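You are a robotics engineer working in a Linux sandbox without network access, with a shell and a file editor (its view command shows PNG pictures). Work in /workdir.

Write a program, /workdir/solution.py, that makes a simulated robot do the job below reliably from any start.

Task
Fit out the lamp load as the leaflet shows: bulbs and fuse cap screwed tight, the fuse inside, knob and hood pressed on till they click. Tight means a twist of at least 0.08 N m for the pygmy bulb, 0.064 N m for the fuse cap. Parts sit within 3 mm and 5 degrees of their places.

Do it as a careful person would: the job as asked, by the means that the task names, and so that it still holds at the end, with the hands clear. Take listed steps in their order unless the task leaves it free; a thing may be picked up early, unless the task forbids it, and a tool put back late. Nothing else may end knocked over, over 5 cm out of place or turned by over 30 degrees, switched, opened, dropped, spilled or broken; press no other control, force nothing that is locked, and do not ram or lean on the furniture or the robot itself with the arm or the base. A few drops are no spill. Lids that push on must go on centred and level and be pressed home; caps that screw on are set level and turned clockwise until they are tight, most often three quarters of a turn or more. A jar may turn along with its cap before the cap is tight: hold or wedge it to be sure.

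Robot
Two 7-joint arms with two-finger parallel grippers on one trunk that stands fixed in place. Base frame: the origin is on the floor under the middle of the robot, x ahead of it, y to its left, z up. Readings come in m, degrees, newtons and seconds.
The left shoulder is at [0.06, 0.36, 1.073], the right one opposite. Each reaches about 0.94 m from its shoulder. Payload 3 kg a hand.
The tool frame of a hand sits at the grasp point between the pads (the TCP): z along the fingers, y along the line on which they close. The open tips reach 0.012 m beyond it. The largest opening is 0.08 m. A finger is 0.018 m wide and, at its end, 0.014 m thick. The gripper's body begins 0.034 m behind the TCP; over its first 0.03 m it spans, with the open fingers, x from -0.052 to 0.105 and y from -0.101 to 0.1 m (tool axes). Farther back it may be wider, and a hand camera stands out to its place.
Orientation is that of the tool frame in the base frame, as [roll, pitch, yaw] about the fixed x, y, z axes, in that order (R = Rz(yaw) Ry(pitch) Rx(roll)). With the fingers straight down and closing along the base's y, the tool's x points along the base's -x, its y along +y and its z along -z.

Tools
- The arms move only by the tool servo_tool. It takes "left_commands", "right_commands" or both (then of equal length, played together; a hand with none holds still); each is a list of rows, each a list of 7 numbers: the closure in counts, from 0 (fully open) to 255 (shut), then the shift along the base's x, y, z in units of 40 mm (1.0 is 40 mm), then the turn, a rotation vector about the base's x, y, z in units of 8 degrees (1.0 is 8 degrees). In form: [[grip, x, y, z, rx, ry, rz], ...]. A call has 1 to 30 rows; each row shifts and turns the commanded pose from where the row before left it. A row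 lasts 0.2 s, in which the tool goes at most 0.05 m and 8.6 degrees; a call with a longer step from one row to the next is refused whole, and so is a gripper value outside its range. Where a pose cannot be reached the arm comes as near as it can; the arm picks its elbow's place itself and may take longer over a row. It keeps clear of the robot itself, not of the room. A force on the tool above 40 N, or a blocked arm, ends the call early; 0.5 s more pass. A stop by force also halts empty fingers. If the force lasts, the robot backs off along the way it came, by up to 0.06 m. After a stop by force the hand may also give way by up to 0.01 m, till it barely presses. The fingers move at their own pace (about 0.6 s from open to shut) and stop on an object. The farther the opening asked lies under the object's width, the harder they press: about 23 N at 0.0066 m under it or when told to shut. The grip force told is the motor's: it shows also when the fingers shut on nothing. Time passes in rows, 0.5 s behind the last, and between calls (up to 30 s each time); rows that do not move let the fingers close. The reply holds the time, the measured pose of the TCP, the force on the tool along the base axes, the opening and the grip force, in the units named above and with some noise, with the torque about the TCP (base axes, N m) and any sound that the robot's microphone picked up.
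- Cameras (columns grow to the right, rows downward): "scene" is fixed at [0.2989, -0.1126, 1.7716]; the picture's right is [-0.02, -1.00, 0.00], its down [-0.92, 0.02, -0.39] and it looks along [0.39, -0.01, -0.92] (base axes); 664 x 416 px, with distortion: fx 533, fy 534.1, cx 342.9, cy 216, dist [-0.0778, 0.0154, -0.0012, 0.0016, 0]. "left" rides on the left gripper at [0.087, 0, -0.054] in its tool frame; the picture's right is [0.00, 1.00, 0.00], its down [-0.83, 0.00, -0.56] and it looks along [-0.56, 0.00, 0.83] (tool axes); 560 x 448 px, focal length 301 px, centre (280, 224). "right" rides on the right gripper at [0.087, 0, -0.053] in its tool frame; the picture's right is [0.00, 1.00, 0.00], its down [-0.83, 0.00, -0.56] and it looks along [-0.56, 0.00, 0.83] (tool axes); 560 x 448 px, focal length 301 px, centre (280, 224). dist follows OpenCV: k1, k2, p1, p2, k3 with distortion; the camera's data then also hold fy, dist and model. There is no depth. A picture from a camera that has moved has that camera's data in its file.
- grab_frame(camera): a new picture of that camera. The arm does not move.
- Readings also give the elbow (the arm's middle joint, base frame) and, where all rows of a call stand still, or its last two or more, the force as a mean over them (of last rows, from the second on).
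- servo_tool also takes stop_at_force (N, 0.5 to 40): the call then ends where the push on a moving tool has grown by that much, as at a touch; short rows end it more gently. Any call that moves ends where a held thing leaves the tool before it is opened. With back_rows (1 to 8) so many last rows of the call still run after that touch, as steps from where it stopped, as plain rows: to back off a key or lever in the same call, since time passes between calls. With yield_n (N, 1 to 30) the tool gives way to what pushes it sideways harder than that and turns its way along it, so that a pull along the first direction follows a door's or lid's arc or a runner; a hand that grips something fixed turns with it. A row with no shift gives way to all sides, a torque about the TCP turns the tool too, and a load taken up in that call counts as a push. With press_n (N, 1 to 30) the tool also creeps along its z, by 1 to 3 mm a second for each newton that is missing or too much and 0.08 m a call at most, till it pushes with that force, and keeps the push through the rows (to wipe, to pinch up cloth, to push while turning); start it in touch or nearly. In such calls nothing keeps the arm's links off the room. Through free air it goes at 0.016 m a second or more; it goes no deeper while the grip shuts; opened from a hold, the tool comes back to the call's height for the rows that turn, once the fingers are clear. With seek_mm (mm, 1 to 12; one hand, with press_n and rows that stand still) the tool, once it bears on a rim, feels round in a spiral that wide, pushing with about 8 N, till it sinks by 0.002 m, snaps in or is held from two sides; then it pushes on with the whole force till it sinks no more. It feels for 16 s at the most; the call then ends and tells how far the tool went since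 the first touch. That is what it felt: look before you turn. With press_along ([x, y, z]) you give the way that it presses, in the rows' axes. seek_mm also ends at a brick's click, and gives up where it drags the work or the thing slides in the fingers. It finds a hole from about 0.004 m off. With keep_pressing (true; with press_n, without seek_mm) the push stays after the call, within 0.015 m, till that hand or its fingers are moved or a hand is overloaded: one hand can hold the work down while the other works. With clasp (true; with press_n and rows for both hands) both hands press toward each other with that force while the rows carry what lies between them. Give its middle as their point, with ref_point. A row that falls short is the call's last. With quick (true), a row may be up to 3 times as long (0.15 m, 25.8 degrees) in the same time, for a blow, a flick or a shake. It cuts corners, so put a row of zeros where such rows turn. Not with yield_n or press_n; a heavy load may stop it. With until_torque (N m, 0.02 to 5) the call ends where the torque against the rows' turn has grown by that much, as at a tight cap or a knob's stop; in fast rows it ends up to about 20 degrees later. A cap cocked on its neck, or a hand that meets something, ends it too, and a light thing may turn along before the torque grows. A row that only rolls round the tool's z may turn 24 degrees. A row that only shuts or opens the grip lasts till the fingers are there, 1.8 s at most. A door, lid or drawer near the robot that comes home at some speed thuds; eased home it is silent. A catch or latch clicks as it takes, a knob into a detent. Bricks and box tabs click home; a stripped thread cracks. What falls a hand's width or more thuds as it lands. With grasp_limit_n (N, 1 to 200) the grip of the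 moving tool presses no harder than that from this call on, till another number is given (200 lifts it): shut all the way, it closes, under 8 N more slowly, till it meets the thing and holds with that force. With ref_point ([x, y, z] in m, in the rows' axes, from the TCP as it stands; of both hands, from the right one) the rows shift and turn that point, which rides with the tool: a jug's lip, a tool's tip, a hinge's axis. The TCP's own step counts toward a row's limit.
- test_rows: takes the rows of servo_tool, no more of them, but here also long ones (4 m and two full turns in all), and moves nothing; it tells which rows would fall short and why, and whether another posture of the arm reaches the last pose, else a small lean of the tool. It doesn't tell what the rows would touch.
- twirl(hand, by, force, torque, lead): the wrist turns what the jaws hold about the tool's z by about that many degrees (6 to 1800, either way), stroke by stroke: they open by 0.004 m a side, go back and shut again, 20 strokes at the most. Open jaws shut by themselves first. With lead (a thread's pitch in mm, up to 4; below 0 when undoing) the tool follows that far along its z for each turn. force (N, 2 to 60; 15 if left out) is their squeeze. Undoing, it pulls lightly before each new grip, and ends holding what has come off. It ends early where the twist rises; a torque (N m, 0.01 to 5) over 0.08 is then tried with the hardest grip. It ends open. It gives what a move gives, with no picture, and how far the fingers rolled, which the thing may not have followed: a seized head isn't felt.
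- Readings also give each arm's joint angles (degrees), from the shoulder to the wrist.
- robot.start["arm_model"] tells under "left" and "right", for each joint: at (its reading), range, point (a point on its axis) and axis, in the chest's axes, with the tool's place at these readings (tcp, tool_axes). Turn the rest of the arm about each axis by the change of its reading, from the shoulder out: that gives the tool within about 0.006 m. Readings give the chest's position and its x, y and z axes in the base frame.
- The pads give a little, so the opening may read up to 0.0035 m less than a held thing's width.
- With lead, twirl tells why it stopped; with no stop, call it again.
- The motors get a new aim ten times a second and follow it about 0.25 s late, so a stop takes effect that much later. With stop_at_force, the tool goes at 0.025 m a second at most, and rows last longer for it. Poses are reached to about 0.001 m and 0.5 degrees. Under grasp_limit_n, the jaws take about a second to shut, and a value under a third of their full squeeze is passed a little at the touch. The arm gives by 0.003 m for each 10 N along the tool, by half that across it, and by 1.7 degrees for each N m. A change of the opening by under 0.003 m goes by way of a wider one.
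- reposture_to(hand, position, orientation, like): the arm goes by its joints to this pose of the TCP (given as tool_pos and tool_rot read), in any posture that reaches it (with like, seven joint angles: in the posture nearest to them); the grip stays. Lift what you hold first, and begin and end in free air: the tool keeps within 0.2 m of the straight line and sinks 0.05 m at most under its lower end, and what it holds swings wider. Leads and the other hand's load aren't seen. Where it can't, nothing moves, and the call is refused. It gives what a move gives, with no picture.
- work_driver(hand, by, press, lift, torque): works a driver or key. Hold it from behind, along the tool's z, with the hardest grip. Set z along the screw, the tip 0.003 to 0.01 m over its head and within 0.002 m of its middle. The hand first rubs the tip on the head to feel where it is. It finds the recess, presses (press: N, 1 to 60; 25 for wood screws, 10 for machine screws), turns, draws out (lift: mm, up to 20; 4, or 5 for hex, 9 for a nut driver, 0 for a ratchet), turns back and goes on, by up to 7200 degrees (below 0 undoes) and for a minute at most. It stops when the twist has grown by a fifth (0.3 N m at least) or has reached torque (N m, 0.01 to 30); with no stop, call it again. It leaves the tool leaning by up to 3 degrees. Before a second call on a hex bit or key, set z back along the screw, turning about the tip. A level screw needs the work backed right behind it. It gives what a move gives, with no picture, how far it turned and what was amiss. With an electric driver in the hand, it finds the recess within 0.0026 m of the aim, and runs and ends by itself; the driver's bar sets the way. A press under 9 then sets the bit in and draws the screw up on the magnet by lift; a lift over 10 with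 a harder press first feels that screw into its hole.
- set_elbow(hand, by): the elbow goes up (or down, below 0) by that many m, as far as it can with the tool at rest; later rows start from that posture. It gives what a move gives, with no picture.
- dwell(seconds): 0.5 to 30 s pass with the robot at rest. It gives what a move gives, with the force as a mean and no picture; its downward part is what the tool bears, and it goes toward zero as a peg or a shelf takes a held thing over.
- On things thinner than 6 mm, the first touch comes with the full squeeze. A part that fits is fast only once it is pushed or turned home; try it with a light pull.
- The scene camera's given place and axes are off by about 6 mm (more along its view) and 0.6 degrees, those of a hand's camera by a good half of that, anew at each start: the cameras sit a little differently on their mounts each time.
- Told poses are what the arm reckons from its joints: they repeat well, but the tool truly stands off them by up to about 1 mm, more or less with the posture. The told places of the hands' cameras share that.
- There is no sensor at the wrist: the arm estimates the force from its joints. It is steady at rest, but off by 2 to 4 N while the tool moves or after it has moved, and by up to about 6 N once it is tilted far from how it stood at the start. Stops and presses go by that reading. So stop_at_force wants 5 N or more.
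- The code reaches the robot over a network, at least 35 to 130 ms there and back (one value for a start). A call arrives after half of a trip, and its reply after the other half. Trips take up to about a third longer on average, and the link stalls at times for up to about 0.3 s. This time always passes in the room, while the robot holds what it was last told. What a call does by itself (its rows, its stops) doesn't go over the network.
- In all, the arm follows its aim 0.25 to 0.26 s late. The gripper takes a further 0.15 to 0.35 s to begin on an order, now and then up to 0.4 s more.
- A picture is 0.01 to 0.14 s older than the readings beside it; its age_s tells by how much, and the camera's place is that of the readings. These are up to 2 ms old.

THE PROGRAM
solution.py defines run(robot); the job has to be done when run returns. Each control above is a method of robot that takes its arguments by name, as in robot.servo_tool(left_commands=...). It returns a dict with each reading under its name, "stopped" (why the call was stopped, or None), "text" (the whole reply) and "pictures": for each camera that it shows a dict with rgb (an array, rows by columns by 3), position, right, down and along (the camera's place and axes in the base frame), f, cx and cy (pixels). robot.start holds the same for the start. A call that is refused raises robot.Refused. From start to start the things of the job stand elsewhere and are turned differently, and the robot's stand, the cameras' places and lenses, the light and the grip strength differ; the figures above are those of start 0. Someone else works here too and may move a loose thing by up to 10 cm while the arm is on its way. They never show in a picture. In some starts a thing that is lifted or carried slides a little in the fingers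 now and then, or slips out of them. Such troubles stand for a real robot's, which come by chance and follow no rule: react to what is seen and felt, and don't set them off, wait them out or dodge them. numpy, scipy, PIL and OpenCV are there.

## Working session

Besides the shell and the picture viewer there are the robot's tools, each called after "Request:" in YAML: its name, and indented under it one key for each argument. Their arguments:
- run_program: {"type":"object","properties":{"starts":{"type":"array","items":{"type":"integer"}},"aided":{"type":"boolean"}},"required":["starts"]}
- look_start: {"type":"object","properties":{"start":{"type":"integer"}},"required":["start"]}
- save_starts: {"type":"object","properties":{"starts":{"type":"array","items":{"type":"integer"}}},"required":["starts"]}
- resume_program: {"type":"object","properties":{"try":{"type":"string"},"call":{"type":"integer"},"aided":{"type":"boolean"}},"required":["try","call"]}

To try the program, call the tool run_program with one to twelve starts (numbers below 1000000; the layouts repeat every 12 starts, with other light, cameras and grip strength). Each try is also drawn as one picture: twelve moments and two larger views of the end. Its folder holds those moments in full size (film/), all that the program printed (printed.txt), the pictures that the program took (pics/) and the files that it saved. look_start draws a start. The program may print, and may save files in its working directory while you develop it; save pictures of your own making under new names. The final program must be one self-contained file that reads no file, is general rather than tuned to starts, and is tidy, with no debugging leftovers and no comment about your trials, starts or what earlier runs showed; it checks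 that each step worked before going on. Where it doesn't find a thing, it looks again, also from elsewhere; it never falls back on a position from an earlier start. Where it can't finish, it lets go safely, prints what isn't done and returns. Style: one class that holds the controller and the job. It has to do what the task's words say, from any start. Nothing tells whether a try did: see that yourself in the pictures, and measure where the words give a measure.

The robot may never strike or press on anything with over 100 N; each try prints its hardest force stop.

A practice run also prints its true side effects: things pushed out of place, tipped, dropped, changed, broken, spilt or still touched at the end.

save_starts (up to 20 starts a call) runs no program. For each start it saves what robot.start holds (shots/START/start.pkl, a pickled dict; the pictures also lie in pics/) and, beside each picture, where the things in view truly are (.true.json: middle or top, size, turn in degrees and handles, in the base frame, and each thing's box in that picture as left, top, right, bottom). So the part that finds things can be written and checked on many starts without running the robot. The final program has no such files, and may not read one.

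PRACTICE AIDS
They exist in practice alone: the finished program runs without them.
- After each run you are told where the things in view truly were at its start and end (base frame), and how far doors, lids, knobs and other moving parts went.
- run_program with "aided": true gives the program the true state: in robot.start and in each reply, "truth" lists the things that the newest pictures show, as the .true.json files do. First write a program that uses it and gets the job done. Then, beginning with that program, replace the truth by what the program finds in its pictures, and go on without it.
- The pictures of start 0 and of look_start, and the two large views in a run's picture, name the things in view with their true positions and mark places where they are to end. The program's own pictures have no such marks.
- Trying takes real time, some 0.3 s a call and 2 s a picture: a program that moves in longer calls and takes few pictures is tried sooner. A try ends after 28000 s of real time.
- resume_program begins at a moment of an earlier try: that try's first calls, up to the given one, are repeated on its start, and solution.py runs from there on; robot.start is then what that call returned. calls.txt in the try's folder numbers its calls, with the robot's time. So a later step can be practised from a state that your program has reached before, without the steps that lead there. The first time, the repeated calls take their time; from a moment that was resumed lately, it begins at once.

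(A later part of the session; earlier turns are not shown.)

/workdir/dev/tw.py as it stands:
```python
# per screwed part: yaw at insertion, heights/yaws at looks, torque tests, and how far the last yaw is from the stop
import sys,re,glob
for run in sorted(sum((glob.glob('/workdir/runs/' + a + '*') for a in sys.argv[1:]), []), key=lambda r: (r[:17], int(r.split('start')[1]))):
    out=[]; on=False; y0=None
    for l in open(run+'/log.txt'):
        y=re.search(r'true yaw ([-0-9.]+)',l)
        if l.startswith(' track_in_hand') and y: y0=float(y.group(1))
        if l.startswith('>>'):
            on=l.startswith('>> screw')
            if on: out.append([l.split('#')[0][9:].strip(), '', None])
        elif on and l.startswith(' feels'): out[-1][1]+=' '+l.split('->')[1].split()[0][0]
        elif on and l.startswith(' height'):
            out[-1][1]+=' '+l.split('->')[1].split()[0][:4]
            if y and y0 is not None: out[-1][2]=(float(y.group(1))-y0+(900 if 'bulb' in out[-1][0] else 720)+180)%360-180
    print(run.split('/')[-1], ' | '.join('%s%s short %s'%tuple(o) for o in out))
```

Request:
run_program:
  starts: [61,62,63,64,65,66,67,68,69,70,71,72]
  aided: true

```text
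start 61: the program ran to its end; ended at 712 s after 329 calls; force stops 0; side effects: none; picture: runs/045_start61/film.png
truly, at the start (base frame, m): slim fuse middle [0.876, 0.194, 0.76], turned -97.0 degrees; pygmy bulb middle [0.736, 0.211, 0.771], turned -97.0 degrees; pygmy bulb middle [0.782, 0.205, 0.771], turned -97.0 degrees; pygmy bulb middle [0.829, 0.2, 0.771], turned -97.0 degrees; fuse cap middle [0.697, 0.14, 0.753], turned -66.0 degrees; cream knob middle [0.697, 0.068, 0.749], turned -98.0 degrees; amber hood middle [0.741, -0.094, 0.78], turned 5.0 degrees; soldering iron middle [0.66, 0.5, 0.802], turned 0.0 degrees; iron cord middle [0.658, 0.429, 0.767]; iron rest middle [0.67, 0.5, 0.789], turned -90.0 degrees; bulb rack middle [0.805, 0.203, 0.748], turned -97.0 degrees; temperature dial middle [0.836, 0.499, 0.79], turned to 0.0 degrees (shut 0.0, open 240.0); brass wool middle [0.7, 0.6, 0.783], slid to -0.0 (shut 0.0, open 0.012); brass wool pot middle [0.7, 0.6, 0.775], turned -90.0 degrees; soldering station switch middle [0.855, 0.553, 0.798], slid to 0.0 (shut 0.0, open 0.01); soldering station middle [0.92, 0.5, 0.807], turned -102.0 degrees
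truly, at the end (base frame, m): pygmy bulb middle [0.816, 0.016, 0.816], turned 114.0 degrees; pygmy bulb middle [0.817, 0.104, 0.816], turned 122.0 degrees; pygmy bulb middle [0.816, 0.06, 0.816], turned 74.0 degrees; fuse cap middle [0.766, 0.118, 0.801], turned -19.0 degrees; cream knob middle [0.765, 0.002, 0.79], turned -87.0 degrees; amber hood middle [0.816, 0.06, 0.817], turned -91.0 degrees; soldering iron middle [0.66, 0.5, 0.802], turned 0.0 degrees; iron cord middle [0.658, 0.429, 0.767]; iron rest middle [0.67, 0.5, 0.789], turned -90.0 degrees
truly, parts that move: temperature dial turns from 0 (shut) to 240 (open) degrees: 0 at the start, 0 to 0 on the way, 0 at the end; brass wool slides from 0 (shut) to 12 (open) mm: -0 at the start, -0 to -0 on the way, -0 at the end; soldering station switch slides from 0 (shut) to 10 (open) mm: 0 at the start, 0 to 0 on the way, 0 at the end; top drawer unit drawer slides from 0 (shut) to 485 (open) mm: 0 at the start, 0 to 0 on the way, 0 at the end; middle left parts cabinet drawer slides from 0 (shut) to 125 (open) mm: 0 at the start, 0 to 0 on the way, 0 at the end; bottom left parts cabinet drawer slides from 0 (shut) to 125 (open) mm: 0 at the start, 0 to 0 on the way, 0 at the end; middle drawer unit drawer slides from 0 (shut) to 485 (open) mm: 0 at the start, 0 to 0 on the way, 0 at the end
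t 712 wall 1234 calls 329

start 62: the program ran to its end; ended at 714 s after 339 calls; force stops 0; side effects: none; picture: runs/045_start62/film.png
truly, at the start (base frame, m): slim fuse middle [0.868, 0.239, 0.76], turned -84.0 degrees; pygmy bulb middle [0.728, 0.226, 0.771], turned -84.0 degrees; pygmy bulb middle [0.774, 0.23, 0.771], turned -84.0 degrees; pygmy bulb middle [0.821, 0.235, 0.771], turned -84.0 degrees; fuse cap middle [0.706, 0.172, 0.753], turned -79.0 degrees; cream knob middle [0.661, 0.031, 0.749], turned -114.0 degrees; amber hood middle [0.77, -0.112, 0.78], turned -3.0 degrees; soldering iron middle [0.66, 0.5, 0.802], turned 0.0 degrees; iron cord middle [0.658, 0.429, 0.767]; iron rest middle [0.671, 0.5, 0.789], turned -90.0 degrees; brass wool middle [0.7, 0.6, 0.783], slid to -0.0 (shut 0.0, open 0.012); brass wool pot middle [0.7, 0.6, 0.775], turned -90.0 degrees; temperature dial middle [0.836, 0.499, 0.79], turned to 0.0 degrees (shut 0.0, open 240.0); lamp load case middle [0.795, 0.06, 0.772], turned -90.0 degrees; soldering station switch middle [0.855, 0.553, 0.798], slid to 0.0 (shut 0.0, open 0.01); solder reel middle [0.8, 0.6, 0.771], turned -65.0 degrees
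truly, at the end (base frame, m): pygmy bulb middle [0.812, 0.014, 0.816], turned 123.0 degrees; pygmy bulb middle [0.819, 0.102, 0.816], turned 131.0 degrees; pygmy bulb middle [0.816, 0.058, 0.816], turned 63.0 degrees; fuse cap middle [0.77, 0.12, 0.801], turned -5.0 degrees; cream knob middle [0.76, 0.004, 0.79], turned -98.0 degrees; amber hood middle [0.816, 0.058, 0.817], turned -94.0 degrees; iron cord middle [0.658, 0.429, 0.767]; iron rest middle [0.671, 0.5, 0.789], turned -90.0 degrees
truly, parts that move: brass wool slides from 0 (shut) to 12 (open) mm: -0 at the start, -0 to -0 on the way, -0 at the end; temperature dial turns from 0 (shut) to 240 (open) degrees: 0 at the start, 0 to 0 on the way, 0 at the end; soldering station switch slides from 0 (shut) to 10 (open) mm: 0 at the start, 0 to 0 on the way, 0 at the end; top drawer unit drawer slides from 0 (shut) to 485 (open) mm: 0 at the start, 0 to 0 on the way, 0 at the end; middle middle parts cabinet drawer slides from 0 (shut) to 125 (open) mm: 0 at the start, 0 to 0 on the way, 0 at the end; bottom left parts cabinet drawer slides from 0 (shut) to 125 (open) mm: 0 at the start, 0 to 0 on the way, 0 at the end; middle left parts cabinet drawer slides from 0 (shut) to 125 (open) mm: 0 at the start, 0 to 0 on the way, 0 at the end; middle drawer unit drawer slides from 0 (shut) to 485 (open) mm: 0 at the start, 0 to 0 on the way, 0 at the end
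t 714 wall 1306 calls 339

start 63: the program ran to its end; ended at 771 s after 403 calls; force stops 0; side effects: none; picture: runs/045_start63/film.png
truly, at the start (base frame, m): slim fuse middle [0.902, 0.216, 0.76], turned -86.0 degrees; pygmy bulb middle [0.761, 0.205, 0.771], turned -86.0 degrees; pygmy bulb middle [0.808, 0.209, 0.771], turned -86.0 degrees; pygmy bulb middle [0.855, 0.212, 0.771], turned -86.0 degrees; fuse cap middle [0.705, 0.007, 0.753], turned -110.0 degrees; cream knob middle [0.683, 0.064, 0.749], turned -86.0 degrees; amber hood middle [0.762, -0.101, 0.78], turned 6.0 degrees; soldering iron middle [0.66, 0.5, 0.802], turned 0.0 degrees; iron cord middle [0.658, 0.429, 0.767]; iron rest middle [0.671, 0.5, 0.789], turned -90.0 degrees; brass wool middle [0.7, 0.6, 0.783], slid to -0.0 (shut 0.0, open 0.012); brass wool pot middle [0.7, 0.6, 0.775], turned -90.0 degrees; temperature dial middle [0.836, 0.499, 0.79], turned to 0.0 degrees (shut 0.0, open 240.0); bulb rack middle [0.831, 0.211, 0.748], turned -86.0 degrees; soldering station switch middle [0.855, 0.553, 0.798], slid to 0.0 (shut 0.0, open 0.01); solder reel middle [0.8, 0.6, 0.771], turned -65.0 degrees
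truly, at the end (base frame, m): pygmy bulb middle [0.811, 0.023, 0.816], turned 123.0 degrees; pygmy bulb middle [0.816, 0.111, 0.816], turned 131.0 degrees; pygmy bulb middle [0.813, 0.067, 0.816], turned 83.0 degrees; fuse cap middle [0.766, 0.128, 0.801], turned -53.0 degrees; cream knob middle [0.759, 0.012, 0.79], turned -69.0 degrees; amber hood middle [0.813, 0.067, 0.817], turned -94.0 degrees; soldering iron middle [0.66, 0.5, 0.802], turned 0.0 degrees; iron cord middle [0.658, 0.429, 0.767]; iron rest middle [0.671, 0.5, 0.789], turned -90.0 degrees
truly, parts that move: brass wool slides from 0 (shut) to 12 (open) mm: -0 at the start, -0 to -0 on the way, -0 at the end; temperature dial turns from 0 (shut) to 240 (open) degrees: 0 at the start, 0 to 0 on the way, 0 at the end; soldering station switch slides from 0 (shut) to 10 (open) mm: 0 at the start, 0 to 0 on the way, 0 at the end; top drawer unit drawer slides from 0 (shut) to 485 (open) mm: 0 at the start, 0 to 0 on the way, 0 at the end; top middle parts cabinet drawer slides from 0 (shut) to 125 (open) mm: 0 at the start, 0 to 0 on the way, 0 at the end; middle left parts cabinet drawer slides from 0 (shut) to 125 (open) mm: 0 at the start, 0 to 0 on the way, 0 at the end; bottom left parts cabinet drawer slides from 0 (shut) to 125 (open) mm: 0 at the start, 0 to 0 on the way, 0 at the end; middle drawer unit drawer slides from 0 (shut) to 485 (open) mm: 0 at the start, 0 to 0 on the way, 0 at the end
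t 771 wall 1321 calls 403

start 64: the program ran to its end; ended at 890 s after 406 calls; force stops 0; side effects: none; picture: runs/045_start64/film.png
truly, at the start (base frame, m): slim fuse middle [0.821, 0.202, 0.76], turned -102.0 degrees; pygmy bulb middle [0.683, 0.23, 0.771], turned -102.0 degrees; pygmy bulb middle [0.729, 0.221, 0.771], turned -102.0 degrees; pygmy bulb middle [0.775, 0.211, 0.771], turned -102.0 degrees; fuse cap middle [0.659, 0.093, 0.753], turned -112.0 degrees; cream knob middle [0.671, 0.003, 0.749], turned -82.0 degrees; amber hood middle [0.762, -0.106, 0.78], turned -9.0 degrees; iron cord middle [0.658, 0.429, 0.767]; soldering iron middle [0.66, 0.5, 0.802], turned 0.0 degrees; bulb rack middle [0.752, 0.216, 0.748], turned -102.0 degrees; iron rest middle [0.671, 0.5, 0.789], turned -90.0 degrees; temperature dial middle [0.836, 0.499, 0.79], turned to 0.0 degrees (shut 0.0, open 240.0); brass wool middle [0.7, 0.6, 0.783], slid to -0.0 (shut 0.0, open 0.012); lamp load case middle [0.795, 0.06, 0.772], turned -90.0 degrees; brass wool pot middle [0.7, 0.6, 0.775], turned -90.0 degrees; soldering station switch middle [0.855, 0.553, 0.798], slid to 0.0 (shut 0.0, open 0.01)
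truly, at the end (base frame, m): pygmy bulb middle [0.816, 0.018, 0.816], turned 110.0 degrees; pygmy bulb middle [0.817, 0.106, 0.816], turned 118.0 degrees; pygmy bulb middle [0.816, 0.062, 0.816], turned 51.0 degrees; fuse cap middle [0.766, 0.121, 0.801], turned -65.0 degrees; cream knob middle [0.764, 0.005, 0.79], turned -63.0 degrees; amber hood middle [0.816, 0.062, 0.817], turned -91.0 degrees; soldering iron middle [0.66, 0.5, 0.802], turned 0.0 degrees; iron cord middle [0.658, 0.429, 0.767]; iron rest middle [0.671, 0.5, 0.789], turned -90.0 degrees
truly, parts that move: temperature dial turns from 0 (shut) to 240 (open) degrees: 0 at the start, 0 to 0 on the way, 0 at the end; brass wool slides from 0 (shut) to 12 (open) mm: -0 at the start, -0 to -0 on the way, -0 at the end; soldering station switch slides from 0 (shut) to 10 (open) mm: 0 at the start, 0 to 0 on the way, 0 at the end; top drawer unit drawer slides from 0 (shut) to 485 (open) mm: 0 at the start, 0 to 0 on the way, 0 at the end; top middle parts cabinet drawer slides from 0 (shut) to 125 (open) mm: 0 at the start, 0 to 0 on the way, 0 at the end; top right parts cabinet drawer slides from 0 (shut) to 125 (open) mm: 0 at the start, 0 to 0 on the way, 0 at the end; middle middle parts cabinet drawer slides from 0 (shut) to 125 (open) mm: 0 at the start, 0 to 0 on the way, 0 at the end; middle drawer unit drawer slides from 0 (shut) to 485 (open) mm: 0 at the start, 0 to 0 on the way, 0 at the end
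t 890 wall 1543 calls 406

start 65: the program ran to its end; ended at 738 s after 338 calls; force stops 0; side effects: none; picture: runs/045_start65/film.png
truly, at the start (base frame, m): slim fuse middle [0.902, 0.221, 0.76], turned -92.0 degrees; pygmy bulb middle [0.761, 0.226, 0.771], turned -92.0 degrees; pygmy bulb middle [0.808, 0.225, 0.771], turned -92.0 degrees; pygmy bulb middle [0.855, 0.223, 0.771], turned -92.0 degrees; fuse cap middle [0.671, 0.075, 0.753], turned -86.0 degrees; cream knob middle [0.701, 0.025, 0.749], turned -88.0 degrees; amber hood middle [0.781, -0.106, 0.78], turned 9.0 degrees; iron cord middle [0.658, 0.429, 0.767]; soldering iron middle [0.66, 0.5, 0.802], turned 0.0 degrees; iron rest middle [0.671, 0.5, 0.789], turned -90.0 degrees; bulb rack middle [0.831, 0.224, 0.748], turned -92.0 degrees; leaflet middle [0.899, -0.383, 0.873], turned -90.0 degrees; lamp load case middle [0.795, 0.06, 0.772], turned -90.0 degrees; brass wool middle [0.7, 0.6, 0.783], slid to -0.0 (shut 0.0, open 0.012)
truly, at the end (base frame, m): pygmy bulb middle [0.814, 0.016, 0.816], turned 116.0 degrees; pygmy bulb middle [0.818, 0.104, 0.816], turned 127.0 degrees; pygmy bulb middle [0.816, 0.06, 0.816], turned 59.0 degrees; fuse cap middle [0.768, 0.12, 0.801], turned -45.0 degrees; cream knob middle [0.762, 0.004, 0.79], turned -82.0 degrees; amber hood middle [0.816, 0.06, 0.817], turned -93.0 degrees; soldering iron middle [0.66, 0.5, 0.802], turned 0.0 degrees; iron cord middle [0.658, 0.429, 0.767]; iron rest middle [0.671, 0.5, 0.789], turned -90.0 degrees
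truly, parts that move: brass wool slides from 0 (shut) to 12 (open) mm: -0 at the start, -0 to -0 on the way, -0 at the end; top drawer unit drawer slides from 0 (shut) to 485 (open) mm: 0 at the start, 0 to 0 on the way, 0 at the end; middle middle parts cabinet drawer slides from 0 (shut) to 125 (open) mm: 0 at the start, 0 to 0 on the way, 0 at the end; bottom left parts cabinet drawer slides from 0 (shut) to 125 (open) mm: 0 at the start, 0 to 0 on the way, 0 at the end; middle left parts cabinet drawer slides from 0 (shut) to 125 (open) mm: 0 at the start, 0 to 0 on the way, 0 at the end; middle drawer unit drawer slides from 0 (shut) to 485 (open) mm: 0 at the start, 0 to 0 on the way, 0 at the end; top middle parts cabinet drawer slides from 0 (shut) to 125 (open) mm: 0 at the start, 0 to 0 on the way, 0 at the end
t 738 wall 1256 calls 338

start 66: the program ran to its end; ended at 726 s after 350 calls; force stops 0; side effects: none; picture: runs/045_start66/film.png
truly, at the start (base frame, m): slim fuse middle [0.831, 0.23, 0.76], turned -88.0 degrees; pygmy bulb middle [0.69, 0.224, 0.771], turned -88.0 degrees; pygmy bulb middle [0.737, 0.226, 0.771], turned -88.0 degrees; pygmy bulb middle [0.784, 0.228, 0.771], turned -88.0 degrees; fuse cap middle [0.657, 0.118, 0.753], turned -69.0 degrees; cream knob middle [0.688, 0.022, 0.749], turned -58.0 degrees; amber hood middle [0.792, -0.093, 0.78], turned -12.0 degrees; soldering iron middle [0.66, 0.5, 0.802], turned 0.0 degrees; iron cord middle [0.658, 0.429, 0.767]; lamp load case middle [0.795, 0.06, 0.772], turned -90.0 degrees
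truly, at the end (base frame, m): pygmy bulb middle [0.815, 0.017, 0.816], turned 121.0 degrees; pygmy bulb middle [0.82, 0.105, 0.816], turned 129.0 degrees; pygmy bulb middle [0.817, 0.061, 0.816], turned 60.0 degrees; fuse cap middle [0.77, 0.122, 0.801], turned -38.0 degrees; cream knob middle [0.763, 0.007, 0.79], turned -41.0 degrees; amber hood middle [0.817, 0.061, 0.817], turned -94.0 degrees; soldering iron middle [0.66, 0.5, 0.802], turned 0.0 degrees; iron cord middle [0.658, 0.429, 0.767]; iron rest middle [0.671, 0.5, 0.789], turned -90.0 degrees
truly, parts that move: top drawer unit drawer slides from 0 (shut) to 485 (open) mm: 0 at the start, 0 to 0 on the way, 0 at the end; temperature dial turns from 0 (shut) to 240 (open) degrees: 0 at the start, 0 to 0 on the way, 0 at the end; soldering station switch slides from 0 (shut) to 10 (open) mm: 0 at the start, 0 to 0 on the way, 0 at the end; middle drawer unit drawer slides from 0 (shut) to 485 (open) mm: 0 at the start, 0 to 0 on the way, 0 at the end
t 726 wall 1266 calls 350

start 67: the program ran to its end; ended at 1060 s after 468 calls; force stops 0; side effects: none; picture: runs/045_start67/film.png
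truly, at the start (base frame, m): slim fuse middle [0.83, 0.195, 0.76], turned -104.0 degrees; pygmy bulb middle [0.693, 0.23, 0.771], turned -104.0 degrees; pygmy bulb middle [0.739, 0.218, 0.771], turned -104.0 degrees; pygmy bulb middle [0.784, 0.207, 0.771], turned -104.0 degrees; fuse cap middle [0.657, 0.048, 0.753], turned -72.0 degrees; cream knob middle [0.674, -0.024, 0.749], turned -115.0 degrees; amber hood middle [0.81, -0.09, 0.78], turned -10.0 degrees; iron cord middle [0.658, 0.429, 0.767]; soldering iron middle [0.66, 0.5, 0.802], turned 0.0 degrees; bulb rack middle [0.761, 0.213, 0.748], turned -104.0 degrees; iron rest middle [0.671, 0.5, 0.789], turned -90.0 degrees; temperature dial middle [0.836, 0.499, 0.79], turned to 0.0 degrees (shut 0.0, open 240.0); lamp load case middle [0.795, 0.06, 0.772], turned -90.0 degrees; brass wool middle [0.7, 0.6, 0.783], slid to -0.0 (shut 0.0, open 0.012); brass wool pot middle [0.7, 0.6, 0.775], turned -90.0 degrees; soldering station switch middle [0.855, 0.553, 0.798], slid to 0.0 (shut 0.0, open 0.01)
truly, at the end (base frame, m): pygmy bulb middle [0.811, 0.016, 0.816], turned 102.0 degrees; pygmy bulb middle [0.82, 0.104, 0.816], turned 110.0 degrees; pygmy bulb middle [0.816, 0.06, 0.816], turned 43.0 degrees; fuse cap middle [0.771, 0.123, 0.801], turned -20.0 degrees; cream knob middle [0.759, 0.008, 0.79], turned -100.0 degrees; amber hood middle [0.816, 0.06, 0.817], turned -96.0 degrees; soldering iron middle [0.66, 0.5, 0.802], turned 0.0 degrees; iron cord middle [0.658, 0.429, 0.767]; iron rest middle [0.671, 0.5, 0.789], turned -90.0 degrees
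truly, parts that move: temperature dial turns from 0 (shut) to 240 (open) degrees: 0 at the start, 0 to 0 on the way, 0 at the end; brass wool slides from 0 (shut) to 12 (open) mm: -0 at the start, -0 to -0 on the way, -0 at the end; soldering station switch slides from 0 (shut) to 10 (open) mm: 0 at the start, 0 to 0 on the way, 0 at the end; top drawer unit drawer slides from 0 (shut) to 485 (open) mm: 0 at the start, 0 to 0 on the way, 0 at the end; bottom left parts cabinet drawer slides from 0 (shut) to 125 (open) mm: 0 at the start, 0 to 0 on the way, 0 at the end; middle drawer unit drawer slides from 0 (shut) to 485 (open) mm: 0 at the start, 0 to 0 on the way, 0 at the end
t 1060 wall 1652 calls 468

start 68: the program ran to its end; ended at 774 s after 341 calls; force stops 0; side effects: none; picture: runs/045_start68/film.png
truly, at the start (base frame, m): slim fuse middle [0.806, 0.219, 0.76], turned -85.0 degrees; pygmy bulb middle [0.666, 0.207, 0.771], turned -85.0 degrees; pygmy bulb middle [0.713, 0.211, 0.771], turned -85.0 degrees; pygmy bulb middle [0.759, 0.215, 0.771], turned -85.0 degrees; fuse cap middle [0.705, 0.081, 0.753], turned -124.0 degrees; cream knob middle [0.671, 0.028, 0.749], turned -129.0 degrees; amber hood middle [0.737, -0.087, 0.78], turned 0.0 degrees; iron cord middle [0.658, 0.429, 0.767]; bulb rack middle [0.735, 0.213, 0.748], turned -85.0 degrees; soldering iron middle [0.66, 0.5, 0.802], turned 0.0 degrees; iron rest middle [0.67, 0.5, 0.789], turned -90.0 degrees; lamp load case middle [0.795, 0.06, 0.772], turned -90.0 degrees
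truly, at the end (base frame, m): pygmy bulb middle [0.814, 0.017, 0.816], turned 128.0 degrees; pygmy bulb middle [0.818, 0.105, 0.816], turned 132.0 degrees; pygmy bulb middle [0.816, 0.061, 0.816], turned 64.0 degrees; fuse cap middle [0.767, 0.121, 0.801], turned -84.0 degrees; cream knob middle [0.763, 0.005, 0.79], turned -111.0 degrees; amber hood middle [0.816, 0.061, 0.817], turned -92.0 degrees; soldering iron middle [0.66, 0.5, 0.802], turned 0.0 degrees; iron cord middle [0.658, 0.429, 0.767]; iron rest middle [0.67, 0.5, 0.789], turned -90.0 degrees
truly, parts that move: top drawer unit drawer slides from 0 (shut) to 485 (open) mm: 0 at the start, 0 to 0 on the way, 0 at the end; temperature dial turns from 0 (shut) to 240 (open) degrees: 0 at the start, 0 to 0 on the way, 0 at the end; soldering station switch slides from 0 (shut) to 10 (open) mm: 0 at the start, 0 to 0 on the way, 0 at the end; middle drawer unit drawer slides from 0 (shut) to 485 (open) mm: 0 at the start, 0 to 0 on the way, 0 at the end; top middle parts cabinet drawer slides from 0 (shut) to 125 (open) mm: 0 at the start, 0 to 0 on the way, 0 at the end
t 774 wall 1382 calls 341

start 69: the program ran to its end; ended at 702 s after 323 calls; force stops 0; side effects: none; picture: runs/045_start69/film.png
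truly, at the start (base frame, m): slim fuse middle [0.841, 0.243, 0.76], turned -92.0 degrees; pygmy bulb middle [0.7, 0.247, 0.771], turned -92.0 degrees; pygmy bulb middle [0.747, 0.245, 0.771], turned -92.0 degrees; pygmy bulb middle [0.794, 0.244, 0.771], turned -92.0 degrees; fuse cap middle [0.709, 0.158, 0.753], turned -88.0 degrees; cream knob middle [0.685, 0.052, 0.749], turned -103.0 degrees; amber hood middle [0.781, -0.099, 0.78], turned -8.0 degrees; soldering iron middle [0.66, 0.5, 0.802], turned 0.0 degrees; iron cord middle [0.658, 0.429, 0.767]; iron rest middle [0.671, 0.5, 0.789], turned -90.0 degrees; brass wool middle [0.7, 0.6, 0.783], slid to -0.0 (shut 0.0, open 0.012); brass wool pot middle [0.7, 0.6, 0.775], turned -90.0 degrees; temperature dial middle [0.836, 0.499, 0.79], turned to 0.0 degrees (shut 0.0, open 240.0); bulb rack middle [0.77, 0.245, 0.748], turned -92.0 degrees; soldering station switch middle [0.855, 0.553, 0.798], slid to 0.0 (shut 0.0, open 0.01); solder reel middle [0.8, 0.6, 0.771], turned -65.0 degrees
truly, at the end (base frame, m): pygmy bulb middle [0.816, 0.016, 0.816], turned 122.0 degrees; pygmy bulb middle [0.82, 0.104, 0.816], turned 127.0 degrees; pygmy bulb middle [0.818, 0.06, 0.816], turned 58.0 degrees; fuse cap middle [0.769, 0.12, 0.801], turned -39.0 degrees; cream knob middle [0.764, 0.004, 0.79], turned -86.0 degrees; amber hood middle [0.818, 0.06, 0.817], turned -93.0 degrees; soldering iron middle [0.66, 0.5, 0.802], turned 0.0 degrees; iron cord middle [0.658, 0.429, 0.767]; iron rest middle [0.671, 0.5, 0.789], turned -90.0 degrees
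truly, parts that move: brass wool slides from 0 (shut) to 12 (open) mm: -0 at the start, -0 to -0 on the way, -0 at the end; temperature dial turns from 0 (shut) to 240 (open) degrees: 0 at the start, 0 to 0 on the way, 0 at the end; soldering station switch slides from 0 (shut) to 10 (open) mm: 0 at the start, 0 to 0 on the way, 0 at the end; top drawer unit drawer slides from 0 (shut) to 485 (open) mm: 0 at the start, 0 to 0 on the way, 0 at the end; top middle parts cabinet drawer slides from 0 (shut) to 125 (open) mm: 0 at the start, 0 to 0 on the way, 0 at the end; middle middle parts cabinet drawer slides from 0 (shut) to 125 (open) mm: 0 at the start, 0 to 0 on the way, 0 at the end; middle drawer unit drawer slides from 0 (shut) to 485 (open) mm: 0 at the start, 0 to 0 on the way, 0 at the end
t 702 wall 1191 calls 323

start 70: the program ran to its end; ended at 786 s after 367 calls; force stops 0; side effects: none; picture: runs/045_start70/film.png
truly, at the start (base frame, m): slim fuse middle [0.853, 0.213, 0.76], turned -85.0 degrees; pygmy bulb middle [0.713, 0.2, 0.771], turned -85.0 degrees; pygmy bulb middle [0.76, 0.205, 0.771], turned -85.0 degrees; pygmy bulb middle [0.807, 0.209, 0.771], turned -85.0 degrees; fuse cap middle [0.667, 0.139, 0.753], turned -90.0 degrees; cream knob middle [0.689, 0.059, 0.749], turned -55.0 degrees; amber hood middle [0.82, -0.088, 0.78], turned -1.0 degrees; soldering iron middle [0.66, 0.5, 0.802], turned 0.0 degrees; iron cord middle [0.658, 0.429, 0.767]; iron rest middle [0.67, 0.5, 0.789], turned -90.0 degrees; leaflet middle [0.81, -0.384, 0.873], turned -91.0 degrees; bulb rack middle [0.783, 0.207, 0.748], turned -85.0 degrees; brass wool middle [0.7, 0.6, 0.783], slid to -0.0 (shut 0.0, open 0.012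); brass wool pot middle [0.7, 0.6, 0.775], turned -90.0 degrees; lamp load case middle [0.795, 0.06, 0.772], turned -90.0 degrees; temperature dial middle [0.836, 0.499, 0.79], turned to 0.0 degrees (shut 0.0, open 240.0)
truly, at the end (base frame, m): pygmy bulb middle [0.814, 0.015, 0.816], turned 126.0 degrees; pygmy bulb middle [0.816, 0.103, 0.816], turned 134.0 degrees; pygmy bulb middle [0.815, 0.059, 0.816], turned 66.0 degrees; fuse cap middle [0.765, 0.118, 0.801], turned -42.0 degrees; cream knob middle [0.763, 0.002, 0.79], turned -36.0 degrees; amber hood middle [0.815, 0.059, 0.817], turned -91.0 degrees; soldering iron middle [0.66, 0.5, 0.802], turned 0.0 degrees; iron cord middle [0.658, 0.429, 0.767]; iron rest middle [0.67, 0.5, 0.789], turned -90.0 degrees; leaflet middle [0.81, -0.384, 0.873], turned -91.0 degrees
truly, parts that move: brass wool slides from 0 (shut) to 12 (open) mm: -0 at the start, -0 to -0 on the way, -0 at the end; temperature dial turns from 0 (shut) to 240 (open) degrees: 0 at the start, 0 to 0 on the way, 0 at the end; top drawer unit drawer slides from 0 (shut) to 485 (open) mm: 0 at the start, 0 to 0 on the way, 0 at the end; top middle parts cabinet drawer slides from 0 (shut) to 125 (open) mm: 0 at the start, 0 to 0 on the way, 0 at the end; bottom left parts cabinet drawer slides from 0 (shut) to 125 (open) mm: 0 at the start, 0 to 0 on the way, 0 at the end; middle drawer unit drawer slides from 0 (shut) to 485 (open) mm: 0 at the start, 0 to 0 on the way, 0 at the end
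t 786 wall 1386 calls 367

start 71: the program ran to its end; ended at 805 s after 382 calls; force stops 0; side effects: none; picture: runs/045_start71/film.png
truly, at the start (base frame, m): slim fuse middle [0.843, 0.196, 0.76], turned -91.0 degrees; pygmy bulb middle [0.702, 0.199, 0.771], turned -91.0 degrees; pygmy bulb middle [0.749, 0.198, 0.771], turned -91.0 degrees; pygmy bulb middle [0.796, 0.197, 0.771], turned -91.0 degrees; fuse cap middle [0.684, 0.086, 0.753], turned -103.0 degrees; cream knob middle [0.712, 0.008, 0.749], turned -88.0 degrees; amber hood middle [0.809, -0.099, 0.78], turned 6.0 degrees; iron cord middle [0.658, 0.429, 0.767]; soldering iron middle [0.66, 0.5, 0.802], turned 0.0 degrees; bulb rack middle [0.772, 0.198, 0.748], turned -91.0 degrees; iron rest middle [0.671, 0.5, 0.789], turned -90.0 degrees; lamp load case middle [0.795, 0.06, 0.772], turned -90.0 degrees; temperature dial middle [0.836, 0.499, 0.79], turned to 0.0 degrees (shut 0.0, open 240.0); brass wool middle [0.7, 0.6, 0.783], slid to -0.0 (shut 0.0, open 0.012); brass wool pot middle [0.7, 0.6, 0.775], turned -90.0 degrees; leaflet middle [0.87, -0.384, 0.873], turned -88.0 degrees
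truly, at the end (base frame, m): pygmy bulb middle [0.814, 0.018, 0.816], turned 119.0 degrees; pygmy bulb middle [0.817, 0.106, 0.816], turned 128.0 degrees; pygmy bulb middle [0.815, 0.062, 0.816], turned 62.0 degrees; fuse cap middle [0.766, 0.121, 0.801], turned -58.0 degrees; cream knob middle [0.762, 0.005, 0.79], turned -79.0 degrees; amber hood middle [0.815, 0.062, 0.817], turned -92.0 degrees; soldering iron middle [0.66, 0.5, 0.802], turned 0.0 degrees; iron cord middle [0.658, 0.429, 0.767]; iron rest middle [0.671, 0.5, 0.789], turned -90.0 degrees
truly, parts that move: temperature dial turns from 0 (shut) to 240 (open) degrees: 0 at the start, 0 to 0 on the way, 0 at the end; brass wool slides from 0 (shut) to 12 (open) mm: -0 at the start, -0 to -0 on the way, -0 at the end; soldering station switch slides from 0 (shut) to 10 (open) mm: 0 at the start, 0 to 0 on the way, 0 at the end; top drawer unit drawer slides from 0 (shut) to 485 (open) mm: 0 at the start, 0 to 0 on the way, 0 at the end; top middle parts cabinet drawer slides from 0 (shut) to 125 (open) mm: 0 at the start, 0 to 0 on the way, 0 at the end; bottom left parts cabinet drawer slides from 0 (shut) to 125 (open) mm: 0 at the start, 0 to 0 on the way, 0 at the end; middle drawer unit drawer slides from 0 (shut) to 485 (open) mm: 0 at the start, 0 to 0 on the way, 0 at the end
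t 805 wall 1388 calls 382

start 72: the program ran to its end; ended at 762 s after 340 calls; force stops 0; side effects: none; picture: runs/045_start72/film.png
truly, at the start (base frame, m): slim fuse middle [0.837, 0.224, 0.76], turned -88.0 degrees; pygmy bulb middle [0.696, 0.217, 0.771], turned -88.0 degrees; pygmy bulb middle [0.743, 0.219, 0.771], turned -88.0 degrees; pygmy bulb middle [0.79, 0.221, 0.771], turned -88.0 degrees; fuse cap middle [0.681, 0.076, 0.753], turned -95.0 degrees; cream knob middle [0.687, -0.016, 0.749], turned -91.0 degrees; amber hood middle [0.751, -0.106, 0.78], turned 11.0 degrees; soldering iron middle [0.66, 0.5, 0.802], turned 0.0 degrees; iron cord middle [0.658, 0.429, 0.767]; iron rest middle [0.671, 0.5, 0.789], turned -90.0 degrees; bulb rack middle [0.766, 0.22, 0.748], turned -88.0 degrees; brass wool middle [0.7, 0.6, 0.783], slid to -0.0 (shut 0.0, open 0.012); brass wool pot middle [0.7, 0.6, 0.775], turned -90.0 degrees; temperature dial middle [0.836, 0.499, 0.79], turned to 0.0 degrees (shut 0.0, open 240.0); lamp load case middle [0.795, 0.06, 0.772], turned -90.0 degrees
truly, at the end (base frame, m): pygmy bulb middle [0.816, 0.016, 0.816], turned 122.0 degrees; pygmy bulb middle [0.819, 0.104, 0.816], turned 131.0 degrees; pygmy bulb middle [0.818, 0.06, 0.816], turned 62.0 degrees; fuse cap middle [0.769, 0.12, 0.801], turned -51.0 degrees; cream knob middle [0.764, 0.004, 0.79], turned -73.0 degrees; amber hood middle [0.818, 0.06, 0.817], turned -93.0 degrees; soldering iron middle [0.66, 0.5, 0.802], turned 0.0 degrees; iron cord middle [0.658, 0.429, 0.767]; iron rest middle [0.671, 0.5, 0.789], turned -90.0 degrees
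truly, parts that move: brass wool slides from 0 (shut) to 12 (open) mm: -0 at the start, -0 to -0 on the way, -0 at the end; temperature dial turns from 0 (shut) to 240 (open) degrees: 0 at the start, 0 to 0 on the way, 0 at the end; top drawer unit drawer slides from 0 (shut) to 485 (open) mm: 0 at the start, 0 to 0 on the way, 0 at the end; soldering station switch slides from 0 (shut) to 10 (open) mm: 0 at the start, 0 to 0 on the way, 0 at the end; middle drawer unit drawer slides from 0 (shut) to 485 (open) mm: 0 at the start, 0 to 0 on the way, 0 at the end
t 762 wall 1272 calls 340
```

```bash
cd /workdir/dev && python3 ev.py 045; python3 tw.py 045
```

```text
045_start61 END 712s wall 1234 [   snaps 2
045_start62 END 714s wall 1306 [   snaps 2
045_start63 END 771s wall 1321 [  {'set_in fuse cap': 6} snaps 2
045_start64 END 890s wall 1543 [  {'survey hood': 2, 'pick hood': 2} snaps 2
     #66 screw bulb: feels_tight bulb err(-0.4 -0.2 0.3)
     #133 screw bulb: feels_tight bulb err(0.3 0.2 0.4)
     #214 screw bulb: feels_tight bulb err(0.4 -0.2 -0.0)
     #227 screw bulb: feels_tight bulb err(0.6 -0.1 -0.1)
     #238 screw bulb: feels_tight bulb err(-0.3 -0.1 0.0)
     #249 screw bulb: feels_tight bulb err(-0.2 0.1 -0.0)
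     #365 pick hood: track hood -> False err(69.3 -1.1 -0.8)
     #375 search hood err(0.4 0.6 -0.7)tilt 0
045_start65 END 738s wall 1256 [  {'survey fuse cap': 2, 'pick fuse cap': 2} snaps 2
     #216 pick fuse cap: track fuse cap -> False err(0.4 -86.9 -0.3)
     #226 search fuse cap err(0.4 0.5 -0.3)tilt 0
     #320 set_in hood: track case -> False err(-0.2 -0.7 1.2)
045_start66 END 726s wall 1266 [  {'set_in fuse cap': 2} snaps 2
045_start67 END 1060s wall 1652    snaps 2
     #67 screw bulb: feels_tight bulb err(-0.2 -0.5 -0.3)
     #78 screw bulb: feels_tight bulb err(-0.4 0.6 -0.5)
     #89 screw bulb: feels_tight bulb err(0.5 0.1 -0.7)
     #100 screw bulb: feels_tight bulb err(0.3 -0.3 -0.6)
     #158 screw bulb: feels_tight bulb err(0.4 0.3 -0.3)
     #169 screw bulb: feels_tight bulb err(0.5 0.2 -0.4)
     #180 screw bulb: feels_tight bulb err(-0.2 0.5 -0.4)
     #191 screw bulb: feels_tight bulb err(0.3 0.2 -0.5)
     #269 screw bulb: feels_tight bulb err(0.2 0.2 -1.2)
     #282 screw bulb: feels_tight bulb err(0.2 -0.1 -0.6)
     #295 screw bulb: feels_tight bulb err(0.2 -0.3 -0.8)
     #308 screw bulb: feels_tight bulb err(0.3 -0.5 -0.4)
     #376 screw fuse cap: feels_tight fuse cap err(-1.5 0.4 -0.6)
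     #387 screw fuse cap: feels_tight fuse cap err(-1.0 0.0 -0.6)
     #398 screw fuse cap: feels_tight fuse cap err(-0.2 -0.0 -0.9)
     #409 screw fuse cap: feels_tight fuse cap err(-0.5 -0.0 -0.9)
045_start68 END 774s wall 1382 [   snaps 2
     #59 screw bulb: feels_tight bulb err(-0.1 -0.2 -0.4)
     #70 screw bulb: feels_tight bulb err(-0.2 -0.2 -0.4)
     #327 set_in hood: track case -> False err(0.3 0.3 1.2)
045_start69 END 702s wall 1191 [  {'set_in bulb': 4} snaps 2
045_start70 END 786s wall 1386 [  {'survey hood': 2, 'pick hood': 2, 'lift_hood': 2} snaps 2
     #60 screw bulb: feels_tight bulb err(-0.8 -0.2 2.5)
     #341 search hood err(0.8 -0.4 1.8)tilt 0
045_start71 END 805s wall 1388 [   snaps 2
     #61 screw bulb: feels_tight bulb err(0.1 -0.3 0.2)
     #287 screw fuse cap: feels_tight fuse cap err(-1.2 -0.3 -0.8)
     #298 screw fuse cap: feels_tight fuse cap err(-0.6 0.5 -0.1)
     #309 screw fuse cap: feels_tight fuse cap err(-1.6 0.4 -0.2)
     #320 screw fuse cap: feels_tight fuse cap err(-1.1 -0.1 -0.5)
045_start72 END 762s wall 1272 [   snaps 2
     #60 screw bulb: (817.3 15.5 832.1) 'stopped in row 3 (left hand): the held thing left the tool; the comma
     #118 screw bulb: feels_tight bulb err(0.6 0.6 -0.3)
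     #275 screw fuse cap: feels_tight fuse cap err(-0.3 0.3 -0.7)
045_start61 bulb 52.4 49.4 T 49.0 short -1.0 | bulb 52.5 49.4 T 49.1 short 0.0 | bulb 52.9 50.0 T 49.1 short 0.0 | fuse cap 48.3 T 47.4 short 0.0
045_start62 bulb 52.5 49.7 T 49.3 short -1.0 | bulb 52.7 49.7 T 49.4 short -1.0 | bulb 52.8 49.8 T 49.2 short -1.0 | fuse cap 48.5 T 47.5 short -1.0
045_start63 bulb 52.5 49.4 T 49.2 short -1.0 | bulb 52.5 49.5 T 49.1 short 0.0 | bulb 52.9 49.9 T 49.3 short 0.0 | fuse cap 48.4 T 47.4 short -1.0
045_start64 bulb 52.5 49.5 F 49.2 T 49.3 short 0.0 | bulb 52.6 49.4 F 49.2 T 49.2 short 0.0 | bulb 53.0 50.1 F 49.2 F 49.2 F 49.1 F 49.1 short 0.0 | fuse cap 48.4 T 47.4 short 0.0
045_start65 bulb 52.6 49.4 T 49.2 short -1.0 | bulb 52.6 49.6 T 49.4 short -1.0 | bulb 52.8 49.8 T 49.1 short -1.0 | fuse cap 48.6 T 47.6 short 0.0
045_start66 bulb 52.6 49.6 T 49.2 short -1.0 | bulb 52.6 49.7 T 49.3 short -1.0 | bulb 52.8 49.7 T 49.1 short 0.0 | fuse cap 48.4 T 47.4 short -15.0
045_start67 bulb 52.6 49.5 F 49.3 F 49.3 F 49.1 F 49.4 short -2.0 | bulb 52.7 49.6 F 49.3 F 49.3 F 49.3 F 49.3 short -1.0 | bulb 52.8 49.7 F 49.1 F 49.2 F 49.1 F 49.1 short -1.0 | fuse cap 48.4 F 47.4 F 47.5 F 47.5 F 47.4 short -2.0
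045_start68 bulb 52.5 49.6 F 49.4 F 49.3 T 49.2 short -1.0 | bulb 52.7 49.7 T 49.3 short -1.0 | bulb 52.8 49.9 T 49.3 short 0.0 | fuse cap 48.4 T 47.4 short 0.0
045_start69 bulb 52.5 49.5 T 49.2 short -1.0 | bulb 52.7 49.8 T 49.5 short -1.0 | bulb 52.6 49.8 T 49.0 short 0.0 | fuse cap 48.5 T 47.4 short -1.0
045_start70 bulb 52.6 49.4 F 49.3 T 49.3 short -1.0 | bulb 52.5 49.6 T 49.4 short 0.0 | bulb 52.9 50.2 T 49.2 short -1.0 | fuse cap 48.4 T 47.3 short 0.0
045_start71 bulb 52.7 49.4 F 49.0 T 49.3 short 0.0 | bulb 52.5 49.5 T 49.3 short 0.0 | bulb 52.5 49.5 T 48.9 short 0.0 | fuse cap 48.3 F 47.4 F 47.4 F 47.4 F 47.4 short 0.0
045_start72 bulb 52.5 49.6 T 49.3 short 0.0 | bulb 52.8 49.7 F 49.3 T 49.5 short -2.0 | bulb 53.0 50.1 T 49.5 short -1.0 | fuse cap 48.4 F 47.4 T 47.4 short -1.0
```

```bash
cd /workdir/dev && cat build.sh; wc -l src/*; ls /workdir /workdir/dev | head -120
```

```text
#!/bin/bash
# build.sh [clean | hookfile]
cd /workdir/dev/src
cat a_geom.py b_vision.py c_job.py d_job.py > ../core.py
python3 - "$1" <<'P'
import sys, textwrap
core = open('../core.py').read(); arg = sys.argv[1]
if arg != 'clean':
    hook = textwrap.indent(open('/workdir/dev/' + arg).read(), '    ').strip() if arg else 'pass'
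    core += open('z_debug.py').read().replace('HOOK', hook)
compile(core, 'solution.py', 'exec')
open('/workdir/solution.py', 'w').write(core)
P
  212 src/a_geom.py
  191 src/b_vision.py
  408 src/c_job.py
  429 src/d_job.py
   74 src/z_debug.py
 1314 total
/workdir:
dev
pics
runs
shots
solution.py
start0

/workdir/dev:
base.py
build.sh
cal.pkl
core.py
ed.py
ev.py
fit0.py
grid.py
h1.py
h_drop.py
h_elbow.py
h_far.py
h_lay.py
h_mix.py
h_noscrew.py
h_reach.py
h_twist.py
h_x.py
inhand.py
last.sh
lg.sh
mont.py
off.py
old
smoke.py
src
steps.py
t1.py
t10.py
t11.py
t12.py
t13.py
t14.py
t15.py
t16.py
t17.py
t18.py
t2.py
t3.py
t4.py
t5.py
t6.py
t7.py
t8.py
t9.py
tw.py
```

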